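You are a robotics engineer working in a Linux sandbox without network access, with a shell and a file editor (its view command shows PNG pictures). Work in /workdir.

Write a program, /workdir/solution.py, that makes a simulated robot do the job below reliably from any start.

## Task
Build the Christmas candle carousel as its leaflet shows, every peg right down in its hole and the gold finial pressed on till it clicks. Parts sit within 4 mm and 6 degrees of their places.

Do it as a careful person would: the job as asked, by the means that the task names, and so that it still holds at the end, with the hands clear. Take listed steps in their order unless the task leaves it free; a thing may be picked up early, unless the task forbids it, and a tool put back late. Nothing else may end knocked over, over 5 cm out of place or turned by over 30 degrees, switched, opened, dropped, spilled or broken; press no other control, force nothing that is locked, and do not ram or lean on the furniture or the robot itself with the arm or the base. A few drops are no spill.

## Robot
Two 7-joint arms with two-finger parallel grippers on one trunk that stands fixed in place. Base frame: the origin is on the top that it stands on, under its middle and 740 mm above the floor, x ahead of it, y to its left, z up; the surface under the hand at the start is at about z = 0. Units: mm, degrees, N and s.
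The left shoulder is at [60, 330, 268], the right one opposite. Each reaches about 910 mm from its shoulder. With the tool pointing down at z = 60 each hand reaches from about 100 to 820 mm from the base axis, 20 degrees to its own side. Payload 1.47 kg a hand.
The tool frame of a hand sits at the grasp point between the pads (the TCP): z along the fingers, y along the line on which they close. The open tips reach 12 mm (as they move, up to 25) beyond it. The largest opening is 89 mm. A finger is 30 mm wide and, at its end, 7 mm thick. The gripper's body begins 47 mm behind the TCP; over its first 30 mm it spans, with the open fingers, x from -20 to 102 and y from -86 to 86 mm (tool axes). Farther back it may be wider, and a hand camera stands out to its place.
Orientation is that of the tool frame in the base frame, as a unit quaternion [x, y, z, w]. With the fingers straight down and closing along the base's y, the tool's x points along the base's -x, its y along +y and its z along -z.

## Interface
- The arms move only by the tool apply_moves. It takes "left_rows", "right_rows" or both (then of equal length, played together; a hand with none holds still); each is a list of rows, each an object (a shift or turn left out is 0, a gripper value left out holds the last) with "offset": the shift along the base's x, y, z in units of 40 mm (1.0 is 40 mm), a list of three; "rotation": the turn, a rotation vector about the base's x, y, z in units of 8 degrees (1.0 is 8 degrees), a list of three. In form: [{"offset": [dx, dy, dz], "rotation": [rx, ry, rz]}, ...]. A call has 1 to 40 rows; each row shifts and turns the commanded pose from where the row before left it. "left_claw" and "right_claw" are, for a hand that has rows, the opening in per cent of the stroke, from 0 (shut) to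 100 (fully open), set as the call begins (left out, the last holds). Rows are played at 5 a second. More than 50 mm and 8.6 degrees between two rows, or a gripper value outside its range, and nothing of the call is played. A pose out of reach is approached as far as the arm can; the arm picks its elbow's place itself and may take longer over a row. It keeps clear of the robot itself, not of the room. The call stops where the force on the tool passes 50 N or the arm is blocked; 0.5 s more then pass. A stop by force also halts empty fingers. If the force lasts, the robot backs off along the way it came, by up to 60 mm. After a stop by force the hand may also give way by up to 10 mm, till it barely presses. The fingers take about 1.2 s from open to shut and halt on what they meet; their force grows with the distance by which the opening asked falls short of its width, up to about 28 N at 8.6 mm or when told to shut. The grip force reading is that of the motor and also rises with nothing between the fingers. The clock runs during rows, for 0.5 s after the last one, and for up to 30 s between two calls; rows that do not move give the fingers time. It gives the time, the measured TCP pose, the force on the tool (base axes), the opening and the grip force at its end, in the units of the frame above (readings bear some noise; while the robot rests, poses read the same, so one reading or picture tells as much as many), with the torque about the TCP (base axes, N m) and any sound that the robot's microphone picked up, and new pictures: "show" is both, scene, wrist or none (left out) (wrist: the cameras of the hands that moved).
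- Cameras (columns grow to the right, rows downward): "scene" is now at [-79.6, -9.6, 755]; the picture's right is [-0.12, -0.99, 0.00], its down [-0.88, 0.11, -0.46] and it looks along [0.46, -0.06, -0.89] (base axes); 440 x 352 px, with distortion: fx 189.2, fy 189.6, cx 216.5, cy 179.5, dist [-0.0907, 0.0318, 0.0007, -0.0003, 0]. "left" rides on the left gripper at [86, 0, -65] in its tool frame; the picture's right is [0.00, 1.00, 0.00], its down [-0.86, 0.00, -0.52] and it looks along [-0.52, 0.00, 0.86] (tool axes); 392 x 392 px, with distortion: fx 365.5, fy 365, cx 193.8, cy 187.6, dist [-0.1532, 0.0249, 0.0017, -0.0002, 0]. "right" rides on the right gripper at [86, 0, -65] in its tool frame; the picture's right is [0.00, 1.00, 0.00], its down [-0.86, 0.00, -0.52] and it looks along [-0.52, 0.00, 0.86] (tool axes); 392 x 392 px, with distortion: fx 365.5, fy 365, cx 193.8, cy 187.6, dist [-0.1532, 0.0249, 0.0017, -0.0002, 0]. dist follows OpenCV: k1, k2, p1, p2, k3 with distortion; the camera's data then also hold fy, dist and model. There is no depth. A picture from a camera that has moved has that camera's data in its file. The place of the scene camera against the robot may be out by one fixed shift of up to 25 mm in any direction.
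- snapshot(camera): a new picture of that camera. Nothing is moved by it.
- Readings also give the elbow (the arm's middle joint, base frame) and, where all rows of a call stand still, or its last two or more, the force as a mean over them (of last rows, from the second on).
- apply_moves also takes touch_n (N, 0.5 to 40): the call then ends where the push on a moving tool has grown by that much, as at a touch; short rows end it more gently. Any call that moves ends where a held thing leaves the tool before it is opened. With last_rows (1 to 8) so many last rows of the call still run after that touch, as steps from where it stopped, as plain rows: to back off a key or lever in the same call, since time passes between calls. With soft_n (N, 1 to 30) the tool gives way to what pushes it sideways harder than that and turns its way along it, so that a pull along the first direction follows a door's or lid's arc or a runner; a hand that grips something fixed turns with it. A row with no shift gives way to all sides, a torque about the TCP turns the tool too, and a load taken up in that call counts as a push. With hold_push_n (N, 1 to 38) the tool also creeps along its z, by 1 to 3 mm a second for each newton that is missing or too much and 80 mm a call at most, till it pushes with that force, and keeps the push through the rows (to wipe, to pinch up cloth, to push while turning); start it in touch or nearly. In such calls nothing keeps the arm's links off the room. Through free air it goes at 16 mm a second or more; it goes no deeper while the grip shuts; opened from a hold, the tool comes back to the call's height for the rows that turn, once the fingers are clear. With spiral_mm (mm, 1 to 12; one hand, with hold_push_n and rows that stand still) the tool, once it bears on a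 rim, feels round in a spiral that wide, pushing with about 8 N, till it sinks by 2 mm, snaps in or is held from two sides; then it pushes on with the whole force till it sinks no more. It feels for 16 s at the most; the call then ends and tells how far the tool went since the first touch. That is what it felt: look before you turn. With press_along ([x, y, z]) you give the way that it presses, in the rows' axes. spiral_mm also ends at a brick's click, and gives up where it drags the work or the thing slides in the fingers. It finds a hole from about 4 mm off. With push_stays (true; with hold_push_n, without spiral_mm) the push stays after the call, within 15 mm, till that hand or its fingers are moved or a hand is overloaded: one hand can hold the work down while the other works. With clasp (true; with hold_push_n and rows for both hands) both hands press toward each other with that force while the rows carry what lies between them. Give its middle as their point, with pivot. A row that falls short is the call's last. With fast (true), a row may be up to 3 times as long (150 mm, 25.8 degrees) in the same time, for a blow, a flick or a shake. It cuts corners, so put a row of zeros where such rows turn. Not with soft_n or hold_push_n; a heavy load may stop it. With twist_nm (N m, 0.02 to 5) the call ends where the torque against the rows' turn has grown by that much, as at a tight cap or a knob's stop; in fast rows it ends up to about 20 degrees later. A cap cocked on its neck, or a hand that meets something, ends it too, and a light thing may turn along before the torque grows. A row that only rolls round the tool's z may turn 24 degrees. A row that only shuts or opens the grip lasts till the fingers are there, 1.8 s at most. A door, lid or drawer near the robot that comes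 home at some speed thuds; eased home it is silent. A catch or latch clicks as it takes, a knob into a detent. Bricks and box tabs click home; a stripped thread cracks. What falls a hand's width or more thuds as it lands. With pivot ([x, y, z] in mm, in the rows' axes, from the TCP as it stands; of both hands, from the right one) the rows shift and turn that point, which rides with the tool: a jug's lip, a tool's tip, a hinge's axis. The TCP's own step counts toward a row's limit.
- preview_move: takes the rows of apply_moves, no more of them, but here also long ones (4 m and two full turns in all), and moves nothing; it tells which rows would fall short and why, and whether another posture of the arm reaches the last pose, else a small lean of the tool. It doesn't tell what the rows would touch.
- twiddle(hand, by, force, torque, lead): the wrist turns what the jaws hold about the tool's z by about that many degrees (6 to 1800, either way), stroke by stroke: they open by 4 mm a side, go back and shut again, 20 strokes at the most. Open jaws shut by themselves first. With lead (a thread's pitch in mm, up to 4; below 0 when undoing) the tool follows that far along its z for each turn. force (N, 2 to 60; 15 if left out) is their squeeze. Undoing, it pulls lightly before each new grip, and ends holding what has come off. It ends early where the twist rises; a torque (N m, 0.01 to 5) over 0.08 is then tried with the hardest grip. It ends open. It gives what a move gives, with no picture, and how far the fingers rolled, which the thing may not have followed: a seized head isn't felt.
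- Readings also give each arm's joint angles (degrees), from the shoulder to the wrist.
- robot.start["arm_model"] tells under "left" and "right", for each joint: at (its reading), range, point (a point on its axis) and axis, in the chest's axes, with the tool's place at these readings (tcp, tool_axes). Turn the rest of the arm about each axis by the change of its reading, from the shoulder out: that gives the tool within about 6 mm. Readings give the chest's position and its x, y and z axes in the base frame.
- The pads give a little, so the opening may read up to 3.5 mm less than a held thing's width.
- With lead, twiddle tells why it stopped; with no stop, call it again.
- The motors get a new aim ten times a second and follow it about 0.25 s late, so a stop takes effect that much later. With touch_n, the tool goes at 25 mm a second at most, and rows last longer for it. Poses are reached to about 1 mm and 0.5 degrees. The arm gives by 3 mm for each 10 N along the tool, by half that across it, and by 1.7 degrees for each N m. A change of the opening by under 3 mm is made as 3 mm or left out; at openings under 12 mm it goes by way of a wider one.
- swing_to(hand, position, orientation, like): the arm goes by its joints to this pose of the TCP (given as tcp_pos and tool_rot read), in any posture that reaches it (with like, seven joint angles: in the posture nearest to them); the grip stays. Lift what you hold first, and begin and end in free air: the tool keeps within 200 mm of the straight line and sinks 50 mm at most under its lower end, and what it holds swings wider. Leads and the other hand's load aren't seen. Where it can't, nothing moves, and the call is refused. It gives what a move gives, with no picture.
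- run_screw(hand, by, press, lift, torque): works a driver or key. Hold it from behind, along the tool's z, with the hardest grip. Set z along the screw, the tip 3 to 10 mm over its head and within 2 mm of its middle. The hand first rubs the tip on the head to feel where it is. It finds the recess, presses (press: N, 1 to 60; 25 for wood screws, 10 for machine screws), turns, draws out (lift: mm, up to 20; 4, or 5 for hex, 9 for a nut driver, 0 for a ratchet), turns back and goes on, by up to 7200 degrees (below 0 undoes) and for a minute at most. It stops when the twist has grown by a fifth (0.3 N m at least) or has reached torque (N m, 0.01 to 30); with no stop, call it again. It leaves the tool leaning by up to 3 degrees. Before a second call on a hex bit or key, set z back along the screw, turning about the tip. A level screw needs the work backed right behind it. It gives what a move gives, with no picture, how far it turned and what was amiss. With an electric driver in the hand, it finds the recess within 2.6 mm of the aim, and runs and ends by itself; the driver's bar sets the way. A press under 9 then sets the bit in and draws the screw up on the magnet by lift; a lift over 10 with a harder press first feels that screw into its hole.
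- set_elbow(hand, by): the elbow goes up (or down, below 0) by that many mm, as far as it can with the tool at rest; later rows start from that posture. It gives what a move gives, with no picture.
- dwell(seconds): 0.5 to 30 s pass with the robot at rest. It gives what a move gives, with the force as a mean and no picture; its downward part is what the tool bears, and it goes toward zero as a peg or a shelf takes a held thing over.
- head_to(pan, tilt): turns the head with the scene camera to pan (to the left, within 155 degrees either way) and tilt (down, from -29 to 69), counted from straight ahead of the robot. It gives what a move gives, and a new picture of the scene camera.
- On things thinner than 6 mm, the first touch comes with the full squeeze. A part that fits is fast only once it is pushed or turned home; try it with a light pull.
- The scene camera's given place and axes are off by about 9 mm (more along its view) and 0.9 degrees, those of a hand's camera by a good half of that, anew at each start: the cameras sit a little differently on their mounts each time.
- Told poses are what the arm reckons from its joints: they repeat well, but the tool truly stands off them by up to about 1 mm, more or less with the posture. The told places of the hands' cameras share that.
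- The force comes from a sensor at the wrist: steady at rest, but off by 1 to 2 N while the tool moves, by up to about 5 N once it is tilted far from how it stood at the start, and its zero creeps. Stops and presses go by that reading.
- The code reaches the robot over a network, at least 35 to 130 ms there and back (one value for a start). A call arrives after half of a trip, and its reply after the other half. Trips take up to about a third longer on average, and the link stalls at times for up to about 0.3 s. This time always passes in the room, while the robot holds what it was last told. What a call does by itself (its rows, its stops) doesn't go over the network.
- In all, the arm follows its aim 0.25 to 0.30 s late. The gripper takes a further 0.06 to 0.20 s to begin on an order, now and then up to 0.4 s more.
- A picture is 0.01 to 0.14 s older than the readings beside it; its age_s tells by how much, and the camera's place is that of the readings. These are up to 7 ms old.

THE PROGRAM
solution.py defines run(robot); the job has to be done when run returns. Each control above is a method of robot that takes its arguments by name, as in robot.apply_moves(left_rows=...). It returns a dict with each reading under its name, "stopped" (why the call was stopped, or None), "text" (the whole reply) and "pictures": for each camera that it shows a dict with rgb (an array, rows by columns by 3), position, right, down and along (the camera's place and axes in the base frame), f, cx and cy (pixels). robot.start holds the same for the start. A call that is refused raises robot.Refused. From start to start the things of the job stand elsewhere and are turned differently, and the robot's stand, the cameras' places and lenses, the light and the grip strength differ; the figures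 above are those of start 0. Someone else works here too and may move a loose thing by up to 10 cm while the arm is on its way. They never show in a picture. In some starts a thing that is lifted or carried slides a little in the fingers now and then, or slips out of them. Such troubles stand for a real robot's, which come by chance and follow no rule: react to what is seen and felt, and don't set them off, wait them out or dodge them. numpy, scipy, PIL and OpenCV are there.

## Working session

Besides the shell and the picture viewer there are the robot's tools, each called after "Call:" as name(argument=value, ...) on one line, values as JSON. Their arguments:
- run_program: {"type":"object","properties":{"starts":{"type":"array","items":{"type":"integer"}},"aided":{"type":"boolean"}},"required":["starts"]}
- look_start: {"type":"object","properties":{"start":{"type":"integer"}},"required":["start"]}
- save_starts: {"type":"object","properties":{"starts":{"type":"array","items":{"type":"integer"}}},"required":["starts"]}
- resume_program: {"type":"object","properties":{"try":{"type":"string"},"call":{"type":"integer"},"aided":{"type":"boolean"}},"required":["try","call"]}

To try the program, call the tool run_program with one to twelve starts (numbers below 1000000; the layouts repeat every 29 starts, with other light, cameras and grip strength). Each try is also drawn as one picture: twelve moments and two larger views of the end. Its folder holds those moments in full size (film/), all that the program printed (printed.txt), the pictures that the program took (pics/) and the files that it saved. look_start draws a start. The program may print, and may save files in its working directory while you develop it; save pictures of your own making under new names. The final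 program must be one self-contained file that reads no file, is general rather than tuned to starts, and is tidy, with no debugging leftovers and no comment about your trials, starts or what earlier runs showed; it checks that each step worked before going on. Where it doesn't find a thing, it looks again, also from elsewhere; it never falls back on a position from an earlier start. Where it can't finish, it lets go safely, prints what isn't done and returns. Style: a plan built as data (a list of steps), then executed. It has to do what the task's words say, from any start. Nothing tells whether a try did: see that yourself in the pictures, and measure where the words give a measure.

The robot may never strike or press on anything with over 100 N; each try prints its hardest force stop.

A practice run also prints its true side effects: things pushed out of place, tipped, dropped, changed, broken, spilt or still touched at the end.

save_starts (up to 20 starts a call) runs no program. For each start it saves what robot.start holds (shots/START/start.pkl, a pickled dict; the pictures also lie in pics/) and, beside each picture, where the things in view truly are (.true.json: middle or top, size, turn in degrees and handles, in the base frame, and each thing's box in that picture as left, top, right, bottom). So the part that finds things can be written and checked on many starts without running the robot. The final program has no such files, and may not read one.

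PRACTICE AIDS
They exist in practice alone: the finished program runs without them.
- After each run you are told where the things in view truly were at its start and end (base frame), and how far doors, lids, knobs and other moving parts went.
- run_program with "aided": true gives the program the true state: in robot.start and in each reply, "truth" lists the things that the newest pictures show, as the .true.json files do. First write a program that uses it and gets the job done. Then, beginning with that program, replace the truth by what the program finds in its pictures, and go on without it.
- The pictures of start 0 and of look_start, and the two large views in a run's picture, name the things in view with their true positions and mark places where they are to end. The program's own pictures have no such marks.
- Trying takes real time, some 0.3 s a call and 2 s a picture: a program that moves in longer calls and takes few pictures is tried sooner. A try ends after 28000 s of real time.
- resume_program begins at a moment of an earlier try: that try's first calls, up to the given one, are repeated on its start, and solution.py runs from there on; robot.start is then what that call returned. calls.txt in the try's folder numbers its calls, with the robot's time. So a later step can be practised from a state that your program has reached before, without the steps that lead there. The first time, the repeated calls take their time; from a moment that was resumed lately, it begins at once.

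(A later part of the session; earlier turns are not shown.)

Call:
run_program(starts=[6,10,14,15,16,18,2,7,8,0,1,3])

```text
start 6: the program ran to its end; ended at 2975 s after 2656 calls; force stops 1, the hardest at 50 N; side effects: none; picture: runs/020_start6/film.png
truly, at the start (base frame, mm): carousel base middle [316.0, -138.0, 21.0], turned -87.0 degrees; round turntable middle [275.0, 50.0, 17.0], turned -86.0 degrees; toadstool middle [154.0, -39.0, 25.0], turned 107.0 degrees; fir tree middle [157.0, -282.0, 32.0], turned -25.0 degrees; fir tree middle [560.0, -257.0, 32.0], turned -114.0 degrees; turned pillar middle [247.0, -288.0, 79.0], turned -90.0 degrees; turned pillar middle [317.0, -288.0, 79.0], turned -90.0 degrees; turned pillar middle [387.0, -289.0, 79.0], turned -90.0 degrees; candle middle [377.0, -341.0, 46.0], turned -90.0 degrees; candle middle [427.0, -341.0, 46.0], turned -90.0 degrees; candle middle [477.0, -341.0, 46.0], turned -90.0 degrees; three-cornered crown middle [356.0, -526.0, 13.0], turned 58.0 degrees; long spindle middle [457.0, -289.0, 95.0], turned -90.0 degrees; fan hub middle [267.0, 222.0, 12.0], turned 55.0 degrees; fan vane middle [384.0, 372.0, 13.0], turned -66.0 degrees; fan vane middle [417.0, 251.0, 28.0], turned 0.0 degrees
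truly, at the end (base frame, mm): carousel base middle [316.0, -138.0, 21.0], turned -87.0 degrees; round turntable middle [317.0, -138.0, 47.0], turned -87.0 degrees; fir tree middle [280.0, -140.0, 64.0], turned 10.0 degrees; turned pillar middle [273.0, -73.0, 84.0], turned -87.0 degrees; turned pillar middle [281.0, -208.0, 84.0], turned -88.0 degrees; candle middle [355.0, -61.0, 51.0], turned -87.0 degrees; candle middle [230.0, -143.0, 51.0], turned -101.0 degrees; three-cornered crown middle [306.0, -121.0, 154.0], turned 33.0 degrees; fan hub middle [316.0, -139.0, 202.0], turned 40.0 degrees; fan vane middle [500.0, -500.0, 13.0], turned -60.0 degrees; fan vane middle [304.0, -72.0, 216.0], turned 100.0 degrees; fan vane middle [264.0, -183.0, 212.0], turned -140.0 degrees; fan vane middle [327.0, -206.0, 213.0], turned -80.0 degrees; fan vane middle [252.0, -115.0, 214.0], turned 160.0 degrees; fan vane middle [380.0, -162.0, 215.0], turned -20.0 degrees; finial middle [316.0, -139.0, 236.0], turned 169.0 degrees
the right arm stopped in row 1 (right hand): the force on the tool pas
not done: setting 6 x vane on the hub, lining up the hub, the last check

start 10: the program ran to its end; ended at 1105 s after 1006 calls; force stops 0; side effects: none; picture: runs/020_start10/film.png
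truly, at the start (base frame, mm): carousel base middle [318.0, 57.0, 21.0], turned -91.0 degrees; round turntable middle [277.0, 281.0, 17.0], turned -98.0 degrees; toadstool middle [159.0, -212.0, 25.0], turned 34.0 degrees; fir tree middle [480.0, 26.0, 32.0], turned 92.0 degrees; fir tree middle [151.0, -16.0, 32.0], turned -155.0 degrees; turned pillar middle [284.0, -102.0, 79.0], turned -89.0 degrees; turned pillar middle [354.0, -101.0, 79.0], turned -89.0 degrees; turned pillar middle [424.0, -100.0, 79.0], turned -89.0 degrees; candle middle [415.0, -152.0, 46.0], turned -89.0 degrees; candle middle [465.0, -152.0, 46.0], turned -89.0 degrees; candle middle [515.0, -151.0, 46.0], turned -89.0 degrees; three-cornered crown middle [428.0, -345.0, 13.0], turned 139.0 degrees; long spindle middle [494.0, -99.0, 95.0], turned -89.0 degrees; fan hub middle [67.0, 209.0, 12.0], turned -60.0 degrees; fan vane middle [236.0, 386.0, 8.0], turned -11.0 degrees; fan vane middle [253.0, 543.0, 8.0], turned -143.0 degrees
truly, at the end (base frame, mm): carousel base middle [318.0, 57.0, 21.0], turned -91.0 degrees; round turntable middle [319.0, 57.0, 47.0], turned -90.0 degrees; toadstool middle [282.0, 57.0, 57.0], turned 7.0 degrees; fir tree middle [337.0, 89.0, 64.0], turned 121.0 degrees; fir tree middle [337.0, 25.0, 64.0], turned -157.0 degrees; turned pillar middle [278.0, -10.0, 84.0], turned -92.0 degrees; turned pillar middle [280.0, 125.0, 84.0], turned -92.0 degrees; turned pillar middle [396.0, 56.0, 84.0], turned -91.0 degrees; candle middle [233.0, 58.0, 51.0], turned -91.0 degrees; candle middle [359.0, -18.0, 51.0], turned -31.0 degrees; candle middle [515.0, -151.0, 46.0], turned -89.0 degrees; three-cornered crown middle [428.0, -345.0, 13.0], turned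 139.0 degrees; long spindle middle [259.0, -299.0, 89.0], turned -89.0 degrees; fan hub middle [67.0, 209.0, 12.0], turned -60.0 degrees; fan vane middle [236.0, 386.0, 8.0], turned -11.0 degrees; fan vane middle [253.0, 543.0, 8.0], turned -143.0 degrees
the fingers didn't shut on the candle
the fingers didn't shut on the candle
the fingers didn't shut on the candle
the fingers didn't shut on the candle
the fingers didn't shut on the candle
the candle has shifted
elf,*a,**k)
  File "solution.py", line 2264, in choose
    best = best_transfer(space, thing, choice, goals, above, shorts, best.cost if best else np.inf) or best
           ~~~~~~~~~~~~~^^^^^^^^^^^^^^^^^^^^^^^^^^^^^^^^^^^^^^^^^^^^^^^^^^^^^^^^^^^^^^^^^^^^^^^^^^^
  File "solution.py", line 1780, in best_transfer
    takes, leaves = thing.pose @ frames, np.array([goal for _, goal in goals]) @ frames[:, None]
                    ~~~~~~~~~~~^~~~~~~~
ValueError: matmul: Input operand 1 has a mismatch in its core dimension 0, with gufunc signature (n?,k),(k,m?)->(n?,m?) (size 0 is different from 4)

start 14: the program ran to its end; ended at 2271 s after 2055 calls; force stops 0; side effects: none; picture: runs/020_start14/film.png
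truly, at the start (base frame, mm): carousel base middle [320.0, -114.0, 21.0], turned -90.0 degrees; round turntable middle [219.0, 99.0, 17.0], turned -87.0 degrees; toadstool middle [213.0, -395.0, 25.0], turned -111.0 degrees; fir tree middle [179.0, -338.0, 32.0], turned 134.0 degrees; fir tree middle [533.0, -341.0, 32.0], turned 56.0 degrees; turned pillar middle [250.0, -284.0, 79.0], turned -90.0 degrees; turned pillar middle [320.0, -284.0, 79.0], turned -90.0 degrees; turned pillar middle [390.0, -284.0, 79.0], turned -90.0 degrees; candle middle [380.0, -336.0, 46.0], turned -90.0 degrees; candle middle [430.0, -336.0, 46.0], turned -90.0 degrees; candle middle [480.0, -336.0, 46.0], turned -90.0 degrees; three-cornered crown middle [397.0, -493.0, 13.0], turned 80.0 degrees; long spindle middle [460.0, -284.0, 95.0], turned -90.0 degrees; fan hub middle [160.0, 222.0, 12.0], turned -95.0 degrees; fan vane middle [503.0, 345.0, 12.0], turned -110.0 degrees; fan vane middle [227.0, 334.0, 8.0], turned -92.0 degrees
truly, at the end (base frame, mm): carousel base middle [320.0, -113.0, 21.0], turned -89.0 degrees; round turntable middle [320.0, -113.0, 47.0], turned -87.0 degrees; fir tree middle [283.0, -115.0, 64.0], turned 137.0 degrees; turned pillar middle [280.0, -46.0, 84.0], turned -89.0 degrees; turned pillar middle [282.0, -181.0, 84.0], turned -90.0 degrees; candle middle [363.0, -38.0, 51.0], turned -59.0 degrees; candle middle [234.0, -115.0, 51.0], turned 17.0 degrees; three-cornered crown middle [310.0, -96.0, 154.0], turned 31.0 degrees; fan hub middle [320.0, -112.0, 202.0], turned -90.0 degrees; fan vane middle [501.0, -481.0, 12.0], turned -30.0 degrees; fan vane middle [261.0, -145.0, 215.0], turned -150.0 degrees; fan vane middle [261.0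, -77.0, 213.0], turned 150.0 degrees; fan vane middle [320.0, -43.0, 212.0], turned 90.0 degrees; fan vane middle [379.0, -77.0, 213.0], turned 30.0 degrees; fan vane middle [379.0, -146.0, 215.0], turned -30.0 degrees; finial middle [320.0, -111.0, 236.0], turned 74.0 degrees
the right arm fell short by 97 mm and 0 degrees
not done: setting 6 x vane on the hub, lining up the hub, the last check

start 15: the program ran to its end; ended at 1944 s after 1914 calls; force stops 0; side effects: none; picture: runs/020_start15/film.png
truly, at the start (base frame, mm): carousel base middle [351.0, -178.0, 21.0], turned -92.0 degrees; round turntable middle [275.0, 49.0, 17.0], turned -91.0 degrees; toadstool middle [157.0, -200.0, 25.0], turned 105.0 degrees; fir tree middle [150.0, -297.0, 32.0], turned 147.0 degrees; fir tree middle [267.0, -456.0, 12.0], turned 109.0 degrees; turned pillar middle [257.0, -358.0, 79.0], turned -88.0 degrees; turned pillar middle [327.0, -356.0, 79.0], turned -88.0 degrees; turned pillar middle [397.0, -353.0, 79.0], turned -88.0 degrees; candle middle [438.0, -404.0, 46.0], turned -88.0 degrees; candle middle [488.0, -402.0, 46.0], turned -88.0 degrees; three-cornered crown middle [278.0, -583.0, 13.0], turned 12.0 degrees; long spindle middle [467.0, -351.0, 95.0], turned -88.0 degrees; fan hub middle [155.0, -29.0, 12.0], turned 92.0 degrees; fan vane middle [408.0, 241.0, 28.0], turned 1.0 degrees; fan vane middle [195.0, 224.0, 8.0], turned 163.0 degrees; fan vane middle [280.0, 346.0, 8.0], turned 179.0 degrees
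truly, at the end (base frame, mm): carousel base middle [352.0, -178.0, 21.0], turned -92.0 degrees; round turntable middle [352.0, -178.0, 47.0], turned -91.0 degrees; fir tree middle [315.0, -177.0, 64.0], turned 131.0 degrees; turned pillar middle [315.0, -109.0, 84.0], turned -92.0 degrees; turned pillar middle [310.0, -244.0, 84.0], turned -92.0 degrees; candle middle [397.0, -105.0, 51.0], turned -77.0 degrees; candle middle [265.0, -175.0, 51.0], turned 13.0 degrees; three-cornered crown middle [343.0, -160.0, 154.0], turned 28.0 degrees; fan hub middle [353.0, -176.0, 202.0], turned 91.0 degrees; fan vane middle [293.0, -143.0, 213.0], turned 152.0 degrees; fan vane middle [351.0, -108.0, 212.0], turned 91.0 degrees; fan vane middle [280.0, 346.0, 8.0], turned 179.0 degrees; fan vane middle [412.0, -208.0, 215.0], turned -29.0 degrees; fan vane middle [411.0, -140.0, 213.0], turned 31.0 degrees; fan vane middle [294.0, -211.0, 216.0], turned -149.0 degrees; finial middle [352.0, -176.0, 236.0], turned 103.0 degrees
the fingers didn't shut on the vane
the vane has shifted
the fingers didn't shut on the vane
the vane has shifted
the vane has shifted
the vane has shifted
the fingers didn't shut on the vane
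the fingers didn't shut on the vane
the fingers didn't shut on the vane
the vane has shifted
the fingers didn't shut on the vane
the fingers didn't shut on the vane
the vane has shifted
the vane has shifted
the vane has shifted
the fingers didn't shut on the vane
the vane has shifted
not done: setting 6 x vane on the hub, lining up the hub, the last check

start 16: the program ran to its end; ended at 1518 s after 1411 calls; force stops 0; side effects: none; picture: runs/020_start16/film.png
truly, at the start (base frame, mm): carousel base middle [335.0, -132.0, 21.0], turned -85.0 degrees; round turntable middle [138.0, 95.0, 17.0], turned 24.0 degrees; fir tree middle [177.0, -241.0, 32.0], turned 145.0 degrees; turned pillar middle [250.0, -284.0, 79.0], turned -90.0 degrees; turned pillar middle [320.0, -284.0, 79.0], turned -90.0 degrees; turned pillar middle [390.0, -284.0, 79.0], turned -90.0 degrees; candle middle [380.0, -336.0, 46.0], turned -90.0 degrees; candle middle [430.0, -336.0, 46.0], turned -90.0 degrees; candle middle [480.0, -336.0, 46.0], turned -90.0 degrees; three-cornered crown middle [421.0, -479.0, 13.0], turned 7.0 degrees; long spindle middle [460.0, -284.0, 95.0], turned -90.0 degrees; fan hub middle [269.0, 133.0, 12.0], turned 130.0 degrees; fan vane middle [446.0, 412.0, 7.0], turned 35.0 degrees; fan vane middle [206.0, 328.0, 8.0], turned 131.0 degrees; fan vane middle [308.0, 243.0, 8.0], turned -106.0 degrees; fan vane middle [418.0, 195.0, 29.0], turned 144.0 degrees
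truly, at the end (base frame, mm): carousel base middle [334.0, -132.0, 21.0], turned -85.0 degrees; round turntable middle [334.0, -132.0, 47.0], turned 34.0 degrees; toadstool middle [297.0, -134.0, 57.0], turned 75.0 degrees; turned pillar middle [290.0, -68.0, 84.0], turned -84.0 degrees; turned pillar middle [300.0, -202.0, 84.0], turned -86.0 degrees; turned pillar middle [412.0, -125.0, 84.0], turned -86.0 degrees; candle middle [371.0, -54.0, 51.0], turned -55.0 degrees; candle middle [249.0, -138.0, 51.0], turned -25.0 degrees; three-cornered crown middle [323.0, -115.0, 154.0], turned 34.0 degrees; fan hub middle [335.0, -130.0, 202.0], turned 155.0 degrees; fan vane middle [391.0, -91.0, 213.0], turned 35.0 degrees; fan vane middle [273.0, -101.0, 214.0], turned 155.0 degrees; fan vane middle [340.0, -197.0, 215.0], turned -85.0 degrees; fan vane middle [397.0, -158.0, 215.0], turned -25.0 degrees; fan vane middle [329.0, -62.0, 213.0], turned 95.0 degrees; fan vane middle [279.0, -168.0, 215.0], turned -145.0 degrees
the carousel is built

start 18: the program ran to its end; ended at 2163 s after 1891 calls; force stops 1, the hardest at 50 N; side effects: none; picture: runs/020_start18/film.png
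truly, at the start (base frame, mm): carousel base middle [312.0, 31.0, 21.0], turned -81.0 degrees; round turntable middle [83.0, 179.0, 17.0], turned -164.0 degrees; toadstool middle [541.0, -106.0, 25.0], turned 122.0 degrees; fir tree middle [293.0, -271.0, 32.0], turned -118.0 degrees; fir tree middle [166.0, -122.0, 32.0], turned 143.0 degrees; turned pillar middle [270.0, -132.0, 79.0], turned -90.0 degrees; turned pillar middle [340.0, -132.0, 79.0], turned -90.0 degrees; turned pillar middle [410.0, -132.0, 79.0], turned -90.0 degrees; candle middle [400.0, -184.0, 46.0], turned -90.0 degrees; candle middle [450.0, -185.0, 46.0], turned -90.0 degrees; candle middle [500.0, -185.0, 46.0], turned -90.0 degrees; three-cornered crown middle [251.0, -421.0, 13.0], turned 96.0 degrees; long spindle middle [480.0, -133.0, 95.0], turned -90.0 degrees; fan vane middle [383.0, 517.0, 13.0], turned -37.0 degrees; fan vane middle [300.0, 225.0, 8.0], turned -120.0 degrees; fan vane middle [426.0, 355.0, 28.0], turned 6.0 degrees
truly, at the end (base frame, mm): carousel base middle [312.0, 31.0, 21.0], turned -81.0 degrees; round turntable middle [312.0, 31.0, 47.0], turned 157.0 degrees; fir tree middle [275.0, 27.0, 64.0], turned -128.0 degrees; turned pillar middle [283.0, -42.0, 84.0], turned -95.0 degrees; turned pillar middle [263.0, 92.0, 84.0], turned -97.0 degrees; candle middle [227.0, 18.0, 51.0], turned -96.0 degrees; three-cornered crown middle [300.0, 47.0, 154.0], turned 38.0 degrees; fan hub middle [312.0, 30.0, 202.0], turned -77.0 degrees; fan vane middle [360.0, -340.0, 13.0], turned 150.0 degrees; fan vane middle [247.0, 50.0, 215.0], turned 163.0 degrees; fan vane middle [328.0, -37.0, 213.0], turned -77.0 degrees; fan vane middle [363.0, 76.0, 216.0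], turned 43.0 degrees; fan vane middle [377.0, 9.0, 214.0], turned -17.0 degrees; fan vane middle [262.0, -16.0, 213.0], turned -137.0 degrees; finial middle [312.0, 30.0, 236.0], turned 50.0 degrees
the fingers didn't shut on the crown
the crown wasn't where it had been
the right arm stopped in row 1 (right hand): the force on the tool pas
not done: setting 6 x vane on the hub, lining up the hub, the last check

start 2: the program ran to its end; ended at 1655 s after 1558 calls; force stops 0; side effects: none; picture: runs/020_start2/film.png
truly, at the start (base frame, mm): carousel base middle [313.0, 123.0, 21.0], turned -83.0 degrees; round turntable middle [211.0, 322.0, 17.0], turned -74.0 degrees; toadstool middle [106.0, 227.0, 25.0], turned -88.0 degrees; fir tree middle [442.0, -168.0, 32.0], turned 80.0 degrees; fir tree middle [132.0, 32.0, 32.0], turned 139.0 degrees; turned pillar middle [124.0, -83.0, 79.0], turned -86.0 degrees; turned pillar middle [194.0, -78.0, 79.0], turned -86.0 degrees; turned pillar middle [263.0, -74.0, 79.0], turned -86.0 degrees; candle middle [257.0, -126.0, 46.0], turned -86.0 degrees; candle middle [307.0, -123.0, 46.0], turned -86.0 degrees; candle middle [357.0, -120.0, 46.0], turned -86.0 degrees; three-cornered crown middle [235.0, -281.0, 13.0], turned 94.0 degrees; long spindle middle [333.0, -69.0, 95.0], turned -86.0 degrees; fan vane middle [342.0, 637.0, 8.0], turned -30.0 degrees; fan vane middle [375.0, 492.0, 28.0], turned 6.0 degrees; fan vane middle [386.0, 385.0, 28.0], turned 6.0 degrees
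truly, at the end (base frame, mm): carousel base middle [313.0, 123.0, 21.0], turned -83.0 degrees; round turntable middle [313.0, 123.0, 47.0], turned -85.0 degrees; toadstool middle [328.0, 156.0, 57.0], turned -112.0 degrees; fir tree middle [276.0, 119.0, 64.0], turned 70.0 degrees; fir tree middle [334.0, 92.0, 64.0], turned 121.0 degrees; turned pillar middle [266.0, 185.0, 84.0], turned -82.0 degrees; turned pillar middle [282.0, 51.0, 84.0], turned -83.0 degrees; candle middle [346.0, 202.0, 51.0], turned -83.0 degrees; candle middle [365.0, 54.0, 51.0], turned -113.0 degrees; candle middle [227.0, 112.0, 51.0], turned -84.0 degrees; three-cornered crown middle [301.0, 137.0, 154.0], turned 37.0 degrees; long spindle middle [313.0, 121.0, 135.0], turned -87.0 degrees; fan hub middle [313.0, 121.0, 202.0], turned 97.0 degrees; fan vane middle [322.0, 53.0, 213.0], turned -83.0 degrees; fan vane middle [376.0, 94.0, 214.0], turned -23.0 degrees; fan vane middle [250.0, 147.0, 215.0], turned 157.0 degrees
the carousel is built

start 7: the program ran to its end; ended at 2180 s after 1912 calls; force stops 0; side effects: none; picture: runs/020_start7/film.png
truly, at the start (base frame, mm): carousel base middle [274.0, -172.0, 21.0], turned 84.0 degrees; round turntable middle [29.0, -118.0, 17.0], turned 92.0 degrees; toadstool middle [256.0, -461.0, 25.0], turned -172.0 degrees; fir tree middle [435.0, -182.0, 32.0], turned -149.0 degrees; fir tree middle [385.0, -419.0, 32.0], turned 178.0 degrees; turned pillar middle [206.0, -335.0, 79.0], turned -87.0 degrees; turned pillar middle [276.0, -332.0, 79.0], turned -87.0 degrees; turned pillar middle [346.0, -328.0, 79.0], turned -87.0 degrees; candle middle [339.0, -381.0, 46.0], turned -87.0 degrees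; candle middle [388.0, -378.0, 46.0], turned -87.0 degrees; candle middle [438.0, -376.0, 46.0], turned -87.0 degrees; three-cornered crown middle [243.0, -620.0, 13.0], turned -123.0 degrees; long spindle middle [416.0, -325.0, 95.0], turned -87.0 degrees; fan hub middle [198.0, 279.0, 12.0], turned 123.0 degrees; fan vane middle [372.0, 291.0, 13.0], turned -19.0 degrees; fan vane middle [366.0, 198.0, 28.0], turned 1.0 degrees
truly, at the end (base frame, mm): carousel base middle [275.0, -173.0, 21.0], turned 84.0 degrees; round turntable middle [275.0, -173.0, 47.0], turned 85.0 degrees; fir tree middle [260.0, -139.0, 64.0], turned -140.0 degrees; turned pillar middle [321.0, -110.0, 84.0], turned -90.0 degrees; turned pillar middle [197.0, -164.0, 84.0], turned -66.0 degrees; candle middle [240.0, -94.0, 51.0], turned 70.0 degrees; candle middle [224.0, -242.0, 51.0], turned 56.0 degrees; three-cornered crown middle [283.0, -190.0, 154.0], turned -156.0 degrees; fan hub middle [276.0, -171.0, 202.0], turned 141.0 degrees; fan vane middle [280.0, -520.0, 12.0], turned -90.0 degrees; fan vane middle [287.0, -104.0, 213.0], turned 81.0 degrees; fan vane middle [340.0, -146.0, 212.0], turned 21.0 degrees; fan vane middle [266.0, -238.0, 216.0], turned -99.0 degrees; fan vane middle [223.0, -128.0, 215.0], turned 141.0 degrees; fan vane middle [330.0, -214.0, 214.0], turned -39.0 degrees; finial middle [276.0, -171.0, 236.0], turned 162.0 degrees
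the left arm found no free way
the vane slipped out of the right hand
not done: setting 6 x vane on the hub, lining up the hub, the last check

start 8: the program ran to its end; ended at 2235 s after 2047 calls; force stops 0; side effects: none; picture: runs/020_start8/film.png
truly, at the start (base frame, mm): carousel base middle [326.0, -85.0, 21.0], turned -93.0 degrees; round turntable middle [246.0, 112.0, 17.0], turned 137.0 degrees; toadstool middle [500.0, -140.0, 25.0], turned 81.0 degrees; fir tree middle [485.0, -72.0, 32.0], turned -104.0 degrees; fir tree middle [140.0, -214.0, 32.0], turned 40.0 degrees; turned pillar middle [280.0, -244.0, 79.0], turned -87.0 degrees; turned pillar middle [350.0, -241.0, 79.0], turned -87.0 degrees; turned pillar middle [420.0, -237.0, 79.0], turned -87.0 degrees; candle middle [413.0, -290.0, 46.0], turned -87.0 degrees; candle middle [462.0, -287.0, 46.0], turned -87.0 degrees; candle middle [512.0, -285.0, 46.0], turned -87.0 degrees; three-cornered crown middle [285.0, -488.0, 13.0], turned -122.0 degrees; long spindle middle [490.0, -234.0, 95.0], turned -87.0 degrees; fan hub middle [196.0, 416.0, 12.0], turned 154.0 degrees; fan vane middle [472.0, 412.0, 8.0], turned -98.0 degrees; fan vane middle [80.0, 171.0, 8.0], turned -179.0 degrees
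truly, at the end (base frame, mm): carousel base middle [325.0, -85.0, 21.0], turned -92.0 degrees; round turntable middle [325.0, -84.0, 47.0], turned 149.0 degrees; toadstool middle [288.0, -83.0, 57.0], turned 86.0 degrees; turned pillar middle [289.0, -15.0, 84.0], turned -92.0 degrees; turned pillar middle [283.0, -150.0, 84.0], turned -92.0 degrees; candle middle [239.0, -81.0, 51.0], turned -105.0 degrees; three-cornered crown middle [345.0, -85.0, 154.0], turned -92.0 degrees; fan hub middle [325.0, -85.0, 202.0], turned -151.0 degrees; fan vane middle [501.0, -481.0, 12.0], turned -119.0 degrees; fan vane middle [266.0, -50.0, 213.0], turned 149.0 degrees; fan vane middle [323.0, -153.0, 213.0], turned -91.0 degrees; fan vane middle [383.0, -120.0, 215.0], turned -31.0 degrees; fan vane middle [325.0, -17.0, 216.0], turned 89.0 degrees; fan vane middle [265.0, -118.0, 212.0], turned -151.0 degrees; finial middle [324.0, -85.0, 236.0], turned 103.0 degrees
the carousel isn't as it was
the vane wasn't where it had been
not done: setting 6 x vane on the hub, lining up the hub, the last check

start 0: the program ran to its end; ended at 1674 s after 1482 calls; force stops 0; side effects: none; picture: runs/020_start0/film.png
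truly, at the start (base frame, mm): carousel base middle [311.0, -123.0, 21.0], turned -91.0 degrees; round turntable middle [184.0, 81.0, 17.0], turned -72.0 degrees; toadstool middle [146.0, -92.0, 25.0], turned -112.0 degrees; fir tree middle [177.0, -278.0, 32.0], turned -31.0 degrees; fir tree middle [577.0, -220.0, 32.0], turned 21.0 degrees; turned pillar middle [252.0, -271.0, 79.0], turned -89.0 degrees; turned pillar middle [322.0, -269.0, 79.0], turned -89.0 degrees; turned pillar middle [392.0, -267.0, 79.0], turned -89.0 degrees; candle middle [383.0, -320.0, 46.0], turned -89.0 degrees; candle middle [433.0, -319.0, 46.0], turned -89.0 degrees; candle middle [483.0, -317.0, 46.0], turned -89.0 degrees; three-cornered crown middle [519.0, -474.0, 13.0], turned 149.0 degrees; long spindle middle [462.0, -266.0, 95.0], turned -89.0 degrees; fan hub middle [255.0, 213.0, 12.0], turned 169.0 degrees; fan vane middle [314.0, 371.0, 8.0], turned -107.0 degrees; fan vane middle [419.0, 239.0, 28.0], turned 0.0 degrees
truly, at the end (base frame, mm): carousel base middle [311.0, -123.0, 21.0], turned -91.0 degrees; round turntable middle [310.0, -122.0, 47.0], turned -89.0 degrees; toadstool middle [273.0, -123.0, 57.0], turned -119.0 degrees; turned pillar middle [272.0, -55.0, 84.0], turned -88.0 degrees; turned pillar middle [271.0, -190.0, 84.0], turned -91.0 degrees; candle middle [225.0, -122.0, 51.0], turned -58.0 degrees; candle middle [354.0, -49.0, 51.0], turned -88.0 degrees; three-cornered crown middle [301.0, -139.0, 154.0], turned 149.0 degrees; fan hub middle [311.0, -121.0, 202.0], turned 150.0 degrees; fan vane middle [252.0, -154.0, 215.0], turned -150.0 degrees; fan vane middle [312.0, -53.0, 213.0], turned 90.0 degrees; fan vane middle [371.0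, -87.0, 213.0], turned 30.0 degrees; fan vane middle [253.0, -86.0, 215.0], turned 150.0 degrees; fan vane middle [370.0, -155.0, 214.0], turned -30.0 degrees; fan vane middle [311.0, -189.0, 215.0], turned -90.0 degrees; finial middle [312.0, -121.0, 236.0], turned 61.0 degrees
the fingers didn't shut on the vane
the vane wasn't where it had been
the carousel is built

start 1: the program ran to its end; ended at 1651 s after 1491 calls; force stops 0; side effects: none; picture: runs/020_start1/film.png
truly, at the start (base frame, mm): carousel base middle [312.0, 173.0, 21.0], turned -93.0 degrees; round turntable middle [265.0, 355.0, 17.0], turned -88.0 degrees; toadstool middle [132.0, 80.0, 25.0], turned -38.0 degrees; fir tree middle [552.0, 123.0, 32.0], turned 144.0 degrees; fir tree middle [554.0, -1.0, 12.0], turned 112.0 degrees; turned pillar middle [236.0, 1.0, 79.0], turned -98.0 degrees; turned pillar middle [306.0, -8.0, 79.0], turned -98.0 degrees; turned pillar middle [375.0, -17.0, 79.0], turned -98.0 degrees; candle middle [358.0, -67.0, 46.0], turned -98.0 degrees; candle middle [408.0, -74.0, 46.0], turned -98.0 degrees; candle middle [457.0, -81.0, 46.0], turned -98.0 degrees; three-cornered crown middle [325.0, -253.0, 13.0], turned 59.0 degrees; long spindle middle [444.0, -27.0, 95.0], turned -98.0 degrees; fan vane middle [437.0, 689.0, 8.0], turned 155.0 degrees; fan vane middle [272.0, 504.0, 8.0], turned -91.0 degrees; fan vane middle [269.0, 651.0, 8.0], turned 98.0 degrees
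truly, at the end (base frame, mm): carousel base middle [312.0, 173.0, 21.0], turned -93.0 degrees; round turntable middle [312.0, 172.0, 47.0], turned -92.0 degrees; toadstool middle [331.0, 204.0, 57.0], turned -61.0 degrees; fir tree middle [329.0, 140.0, 64.0], turned 146.0 degrees; fir tree middle [275.0, 174.0, 64.0], turned 59.0 degrees; turned pillar middle [390.0, 169.0, 84.0], turned -93.0 degrees; turned pillar middle [270.0, 107.0, 84.0], turned -93.0 degrees; turned pillar middle [277.0, 242.0, 84.0], turned -93.0 degrees; candle middle [352.0, 96.0, 51.0], turned -77.0 degrees; candle middle [227.0, 177.0, 51.0], turned -124.0 degrees; three-cornered crown middle [304.0, 190.0, 154.0], turned 27.0 degrees; long spindle middle [313.0, 173.0, 135.0], turned -91.0 degrees; fan hub middle [314.0, 174.0, 202.0], turned 28.0 degrees; fan vane middle [254.0, 142.0, 216.0], turned -152.0 degrees; fan vane middle [311.0, 106.0, 215.0], turned -92.0 degrees; fan vane middle [375.0, 205.0, 213.0], turned 28.0 degrees
the carousel is built

start 3: the program ran to its end; ended at 1492 s after 1410 calls; force stops 0; side effects: none; picture: runs/020_start3/film.png
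truly, at the start (base frame, mm): carousel base middle [316.0, -43.0, 21.0], turned -89.0 degrees; round turntable middle [269.0, 200.0, 17.0], turned -87.0 degrees; toadstool middle [486.0, -128.0, 25.0], turned 99.0 degrees; fir tree middle [183.0, -198.0, 32.0], turned -12.0 degrees; fir tree middle [492.0, -324.0, 32.0], turned -48.0 degrees; turned pillar middle [265.0, -209.0, 79.0], turned -88.0 degrees; turned pillar middle [335.0, -206.0, 79.0], turned -88.0 degrees; turned pillar middle [405.0, -203.0, 79.0], turned -88.0 degrees; candle middle [397.0, -256.0, 46.0], turned -88.0 degrees; candle middle [447.0, -254.0, 46.0], turned -88.0 degrees; candle middle [497.0, -252.0, 46.0], turned -88.0 degrees; three-cornered crown middle [357.0, -406.0, 13.0], turned -78.0 degrees; long spindle middle [475.0, -200.0, 95.0], turned -88.0 degrees; fan hub middle [252.0, 319.0, 12.0], turned 75.0 degrees; fan vane middle [208.0, 448.0, 8.0], turned -59.0 degrees; fan vane middle [457.0, 454.0, 8.0], turned 70.0 degrees
truly, at the end (base frame, mm): carousel base middle [316.0, -43.0, 21.0], turned -89.0 degrees; round turntable middle [316.0, -43.0, 47.0], turned -88.0 degrees; fir tree middle [279.0, -44.0, 64.0], turned -11.0 degrees; turned pillar middle [279.0, -112.0, 84.0], turned -89.0 degrees; turned pillar middle [275.0, 24.0, 84.0], turned -89.0 degrees; candle middle [230.0, -45.0, 51.0], turned -89.0 degrees; candle middle [361.0, -116.0, 51.0], turned -59.0 degrees; three-cornered crown middle [336.0, -42.0, 154.0], turned -88.0 degrees; fan hub middle [318.0, -42.0, 202.0], turned 91.0 degrees; fan vane middle [320.0, -110.0, 215.0], turned -89.0 degrees; fan vane middle [377.0, -74.0, 214.0], turned -29.0 degrees; fan vane middle [316.0, 26.0, 214.0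], turned 91.0 degrees; fan vane middle [258.0, -9.0, 215.0], turned 151.0 degrees; fan vane middle [376.0, -6.0, 213.0], turned 31.0 degrees; fan vane middle [260.0, -77.0, 215.0], turned -149.0 degrees; finial middle [318.0, -42.0, 236.0], turned -161.0 degrees
the vane slipped out of the left hand
the carousel is built
```

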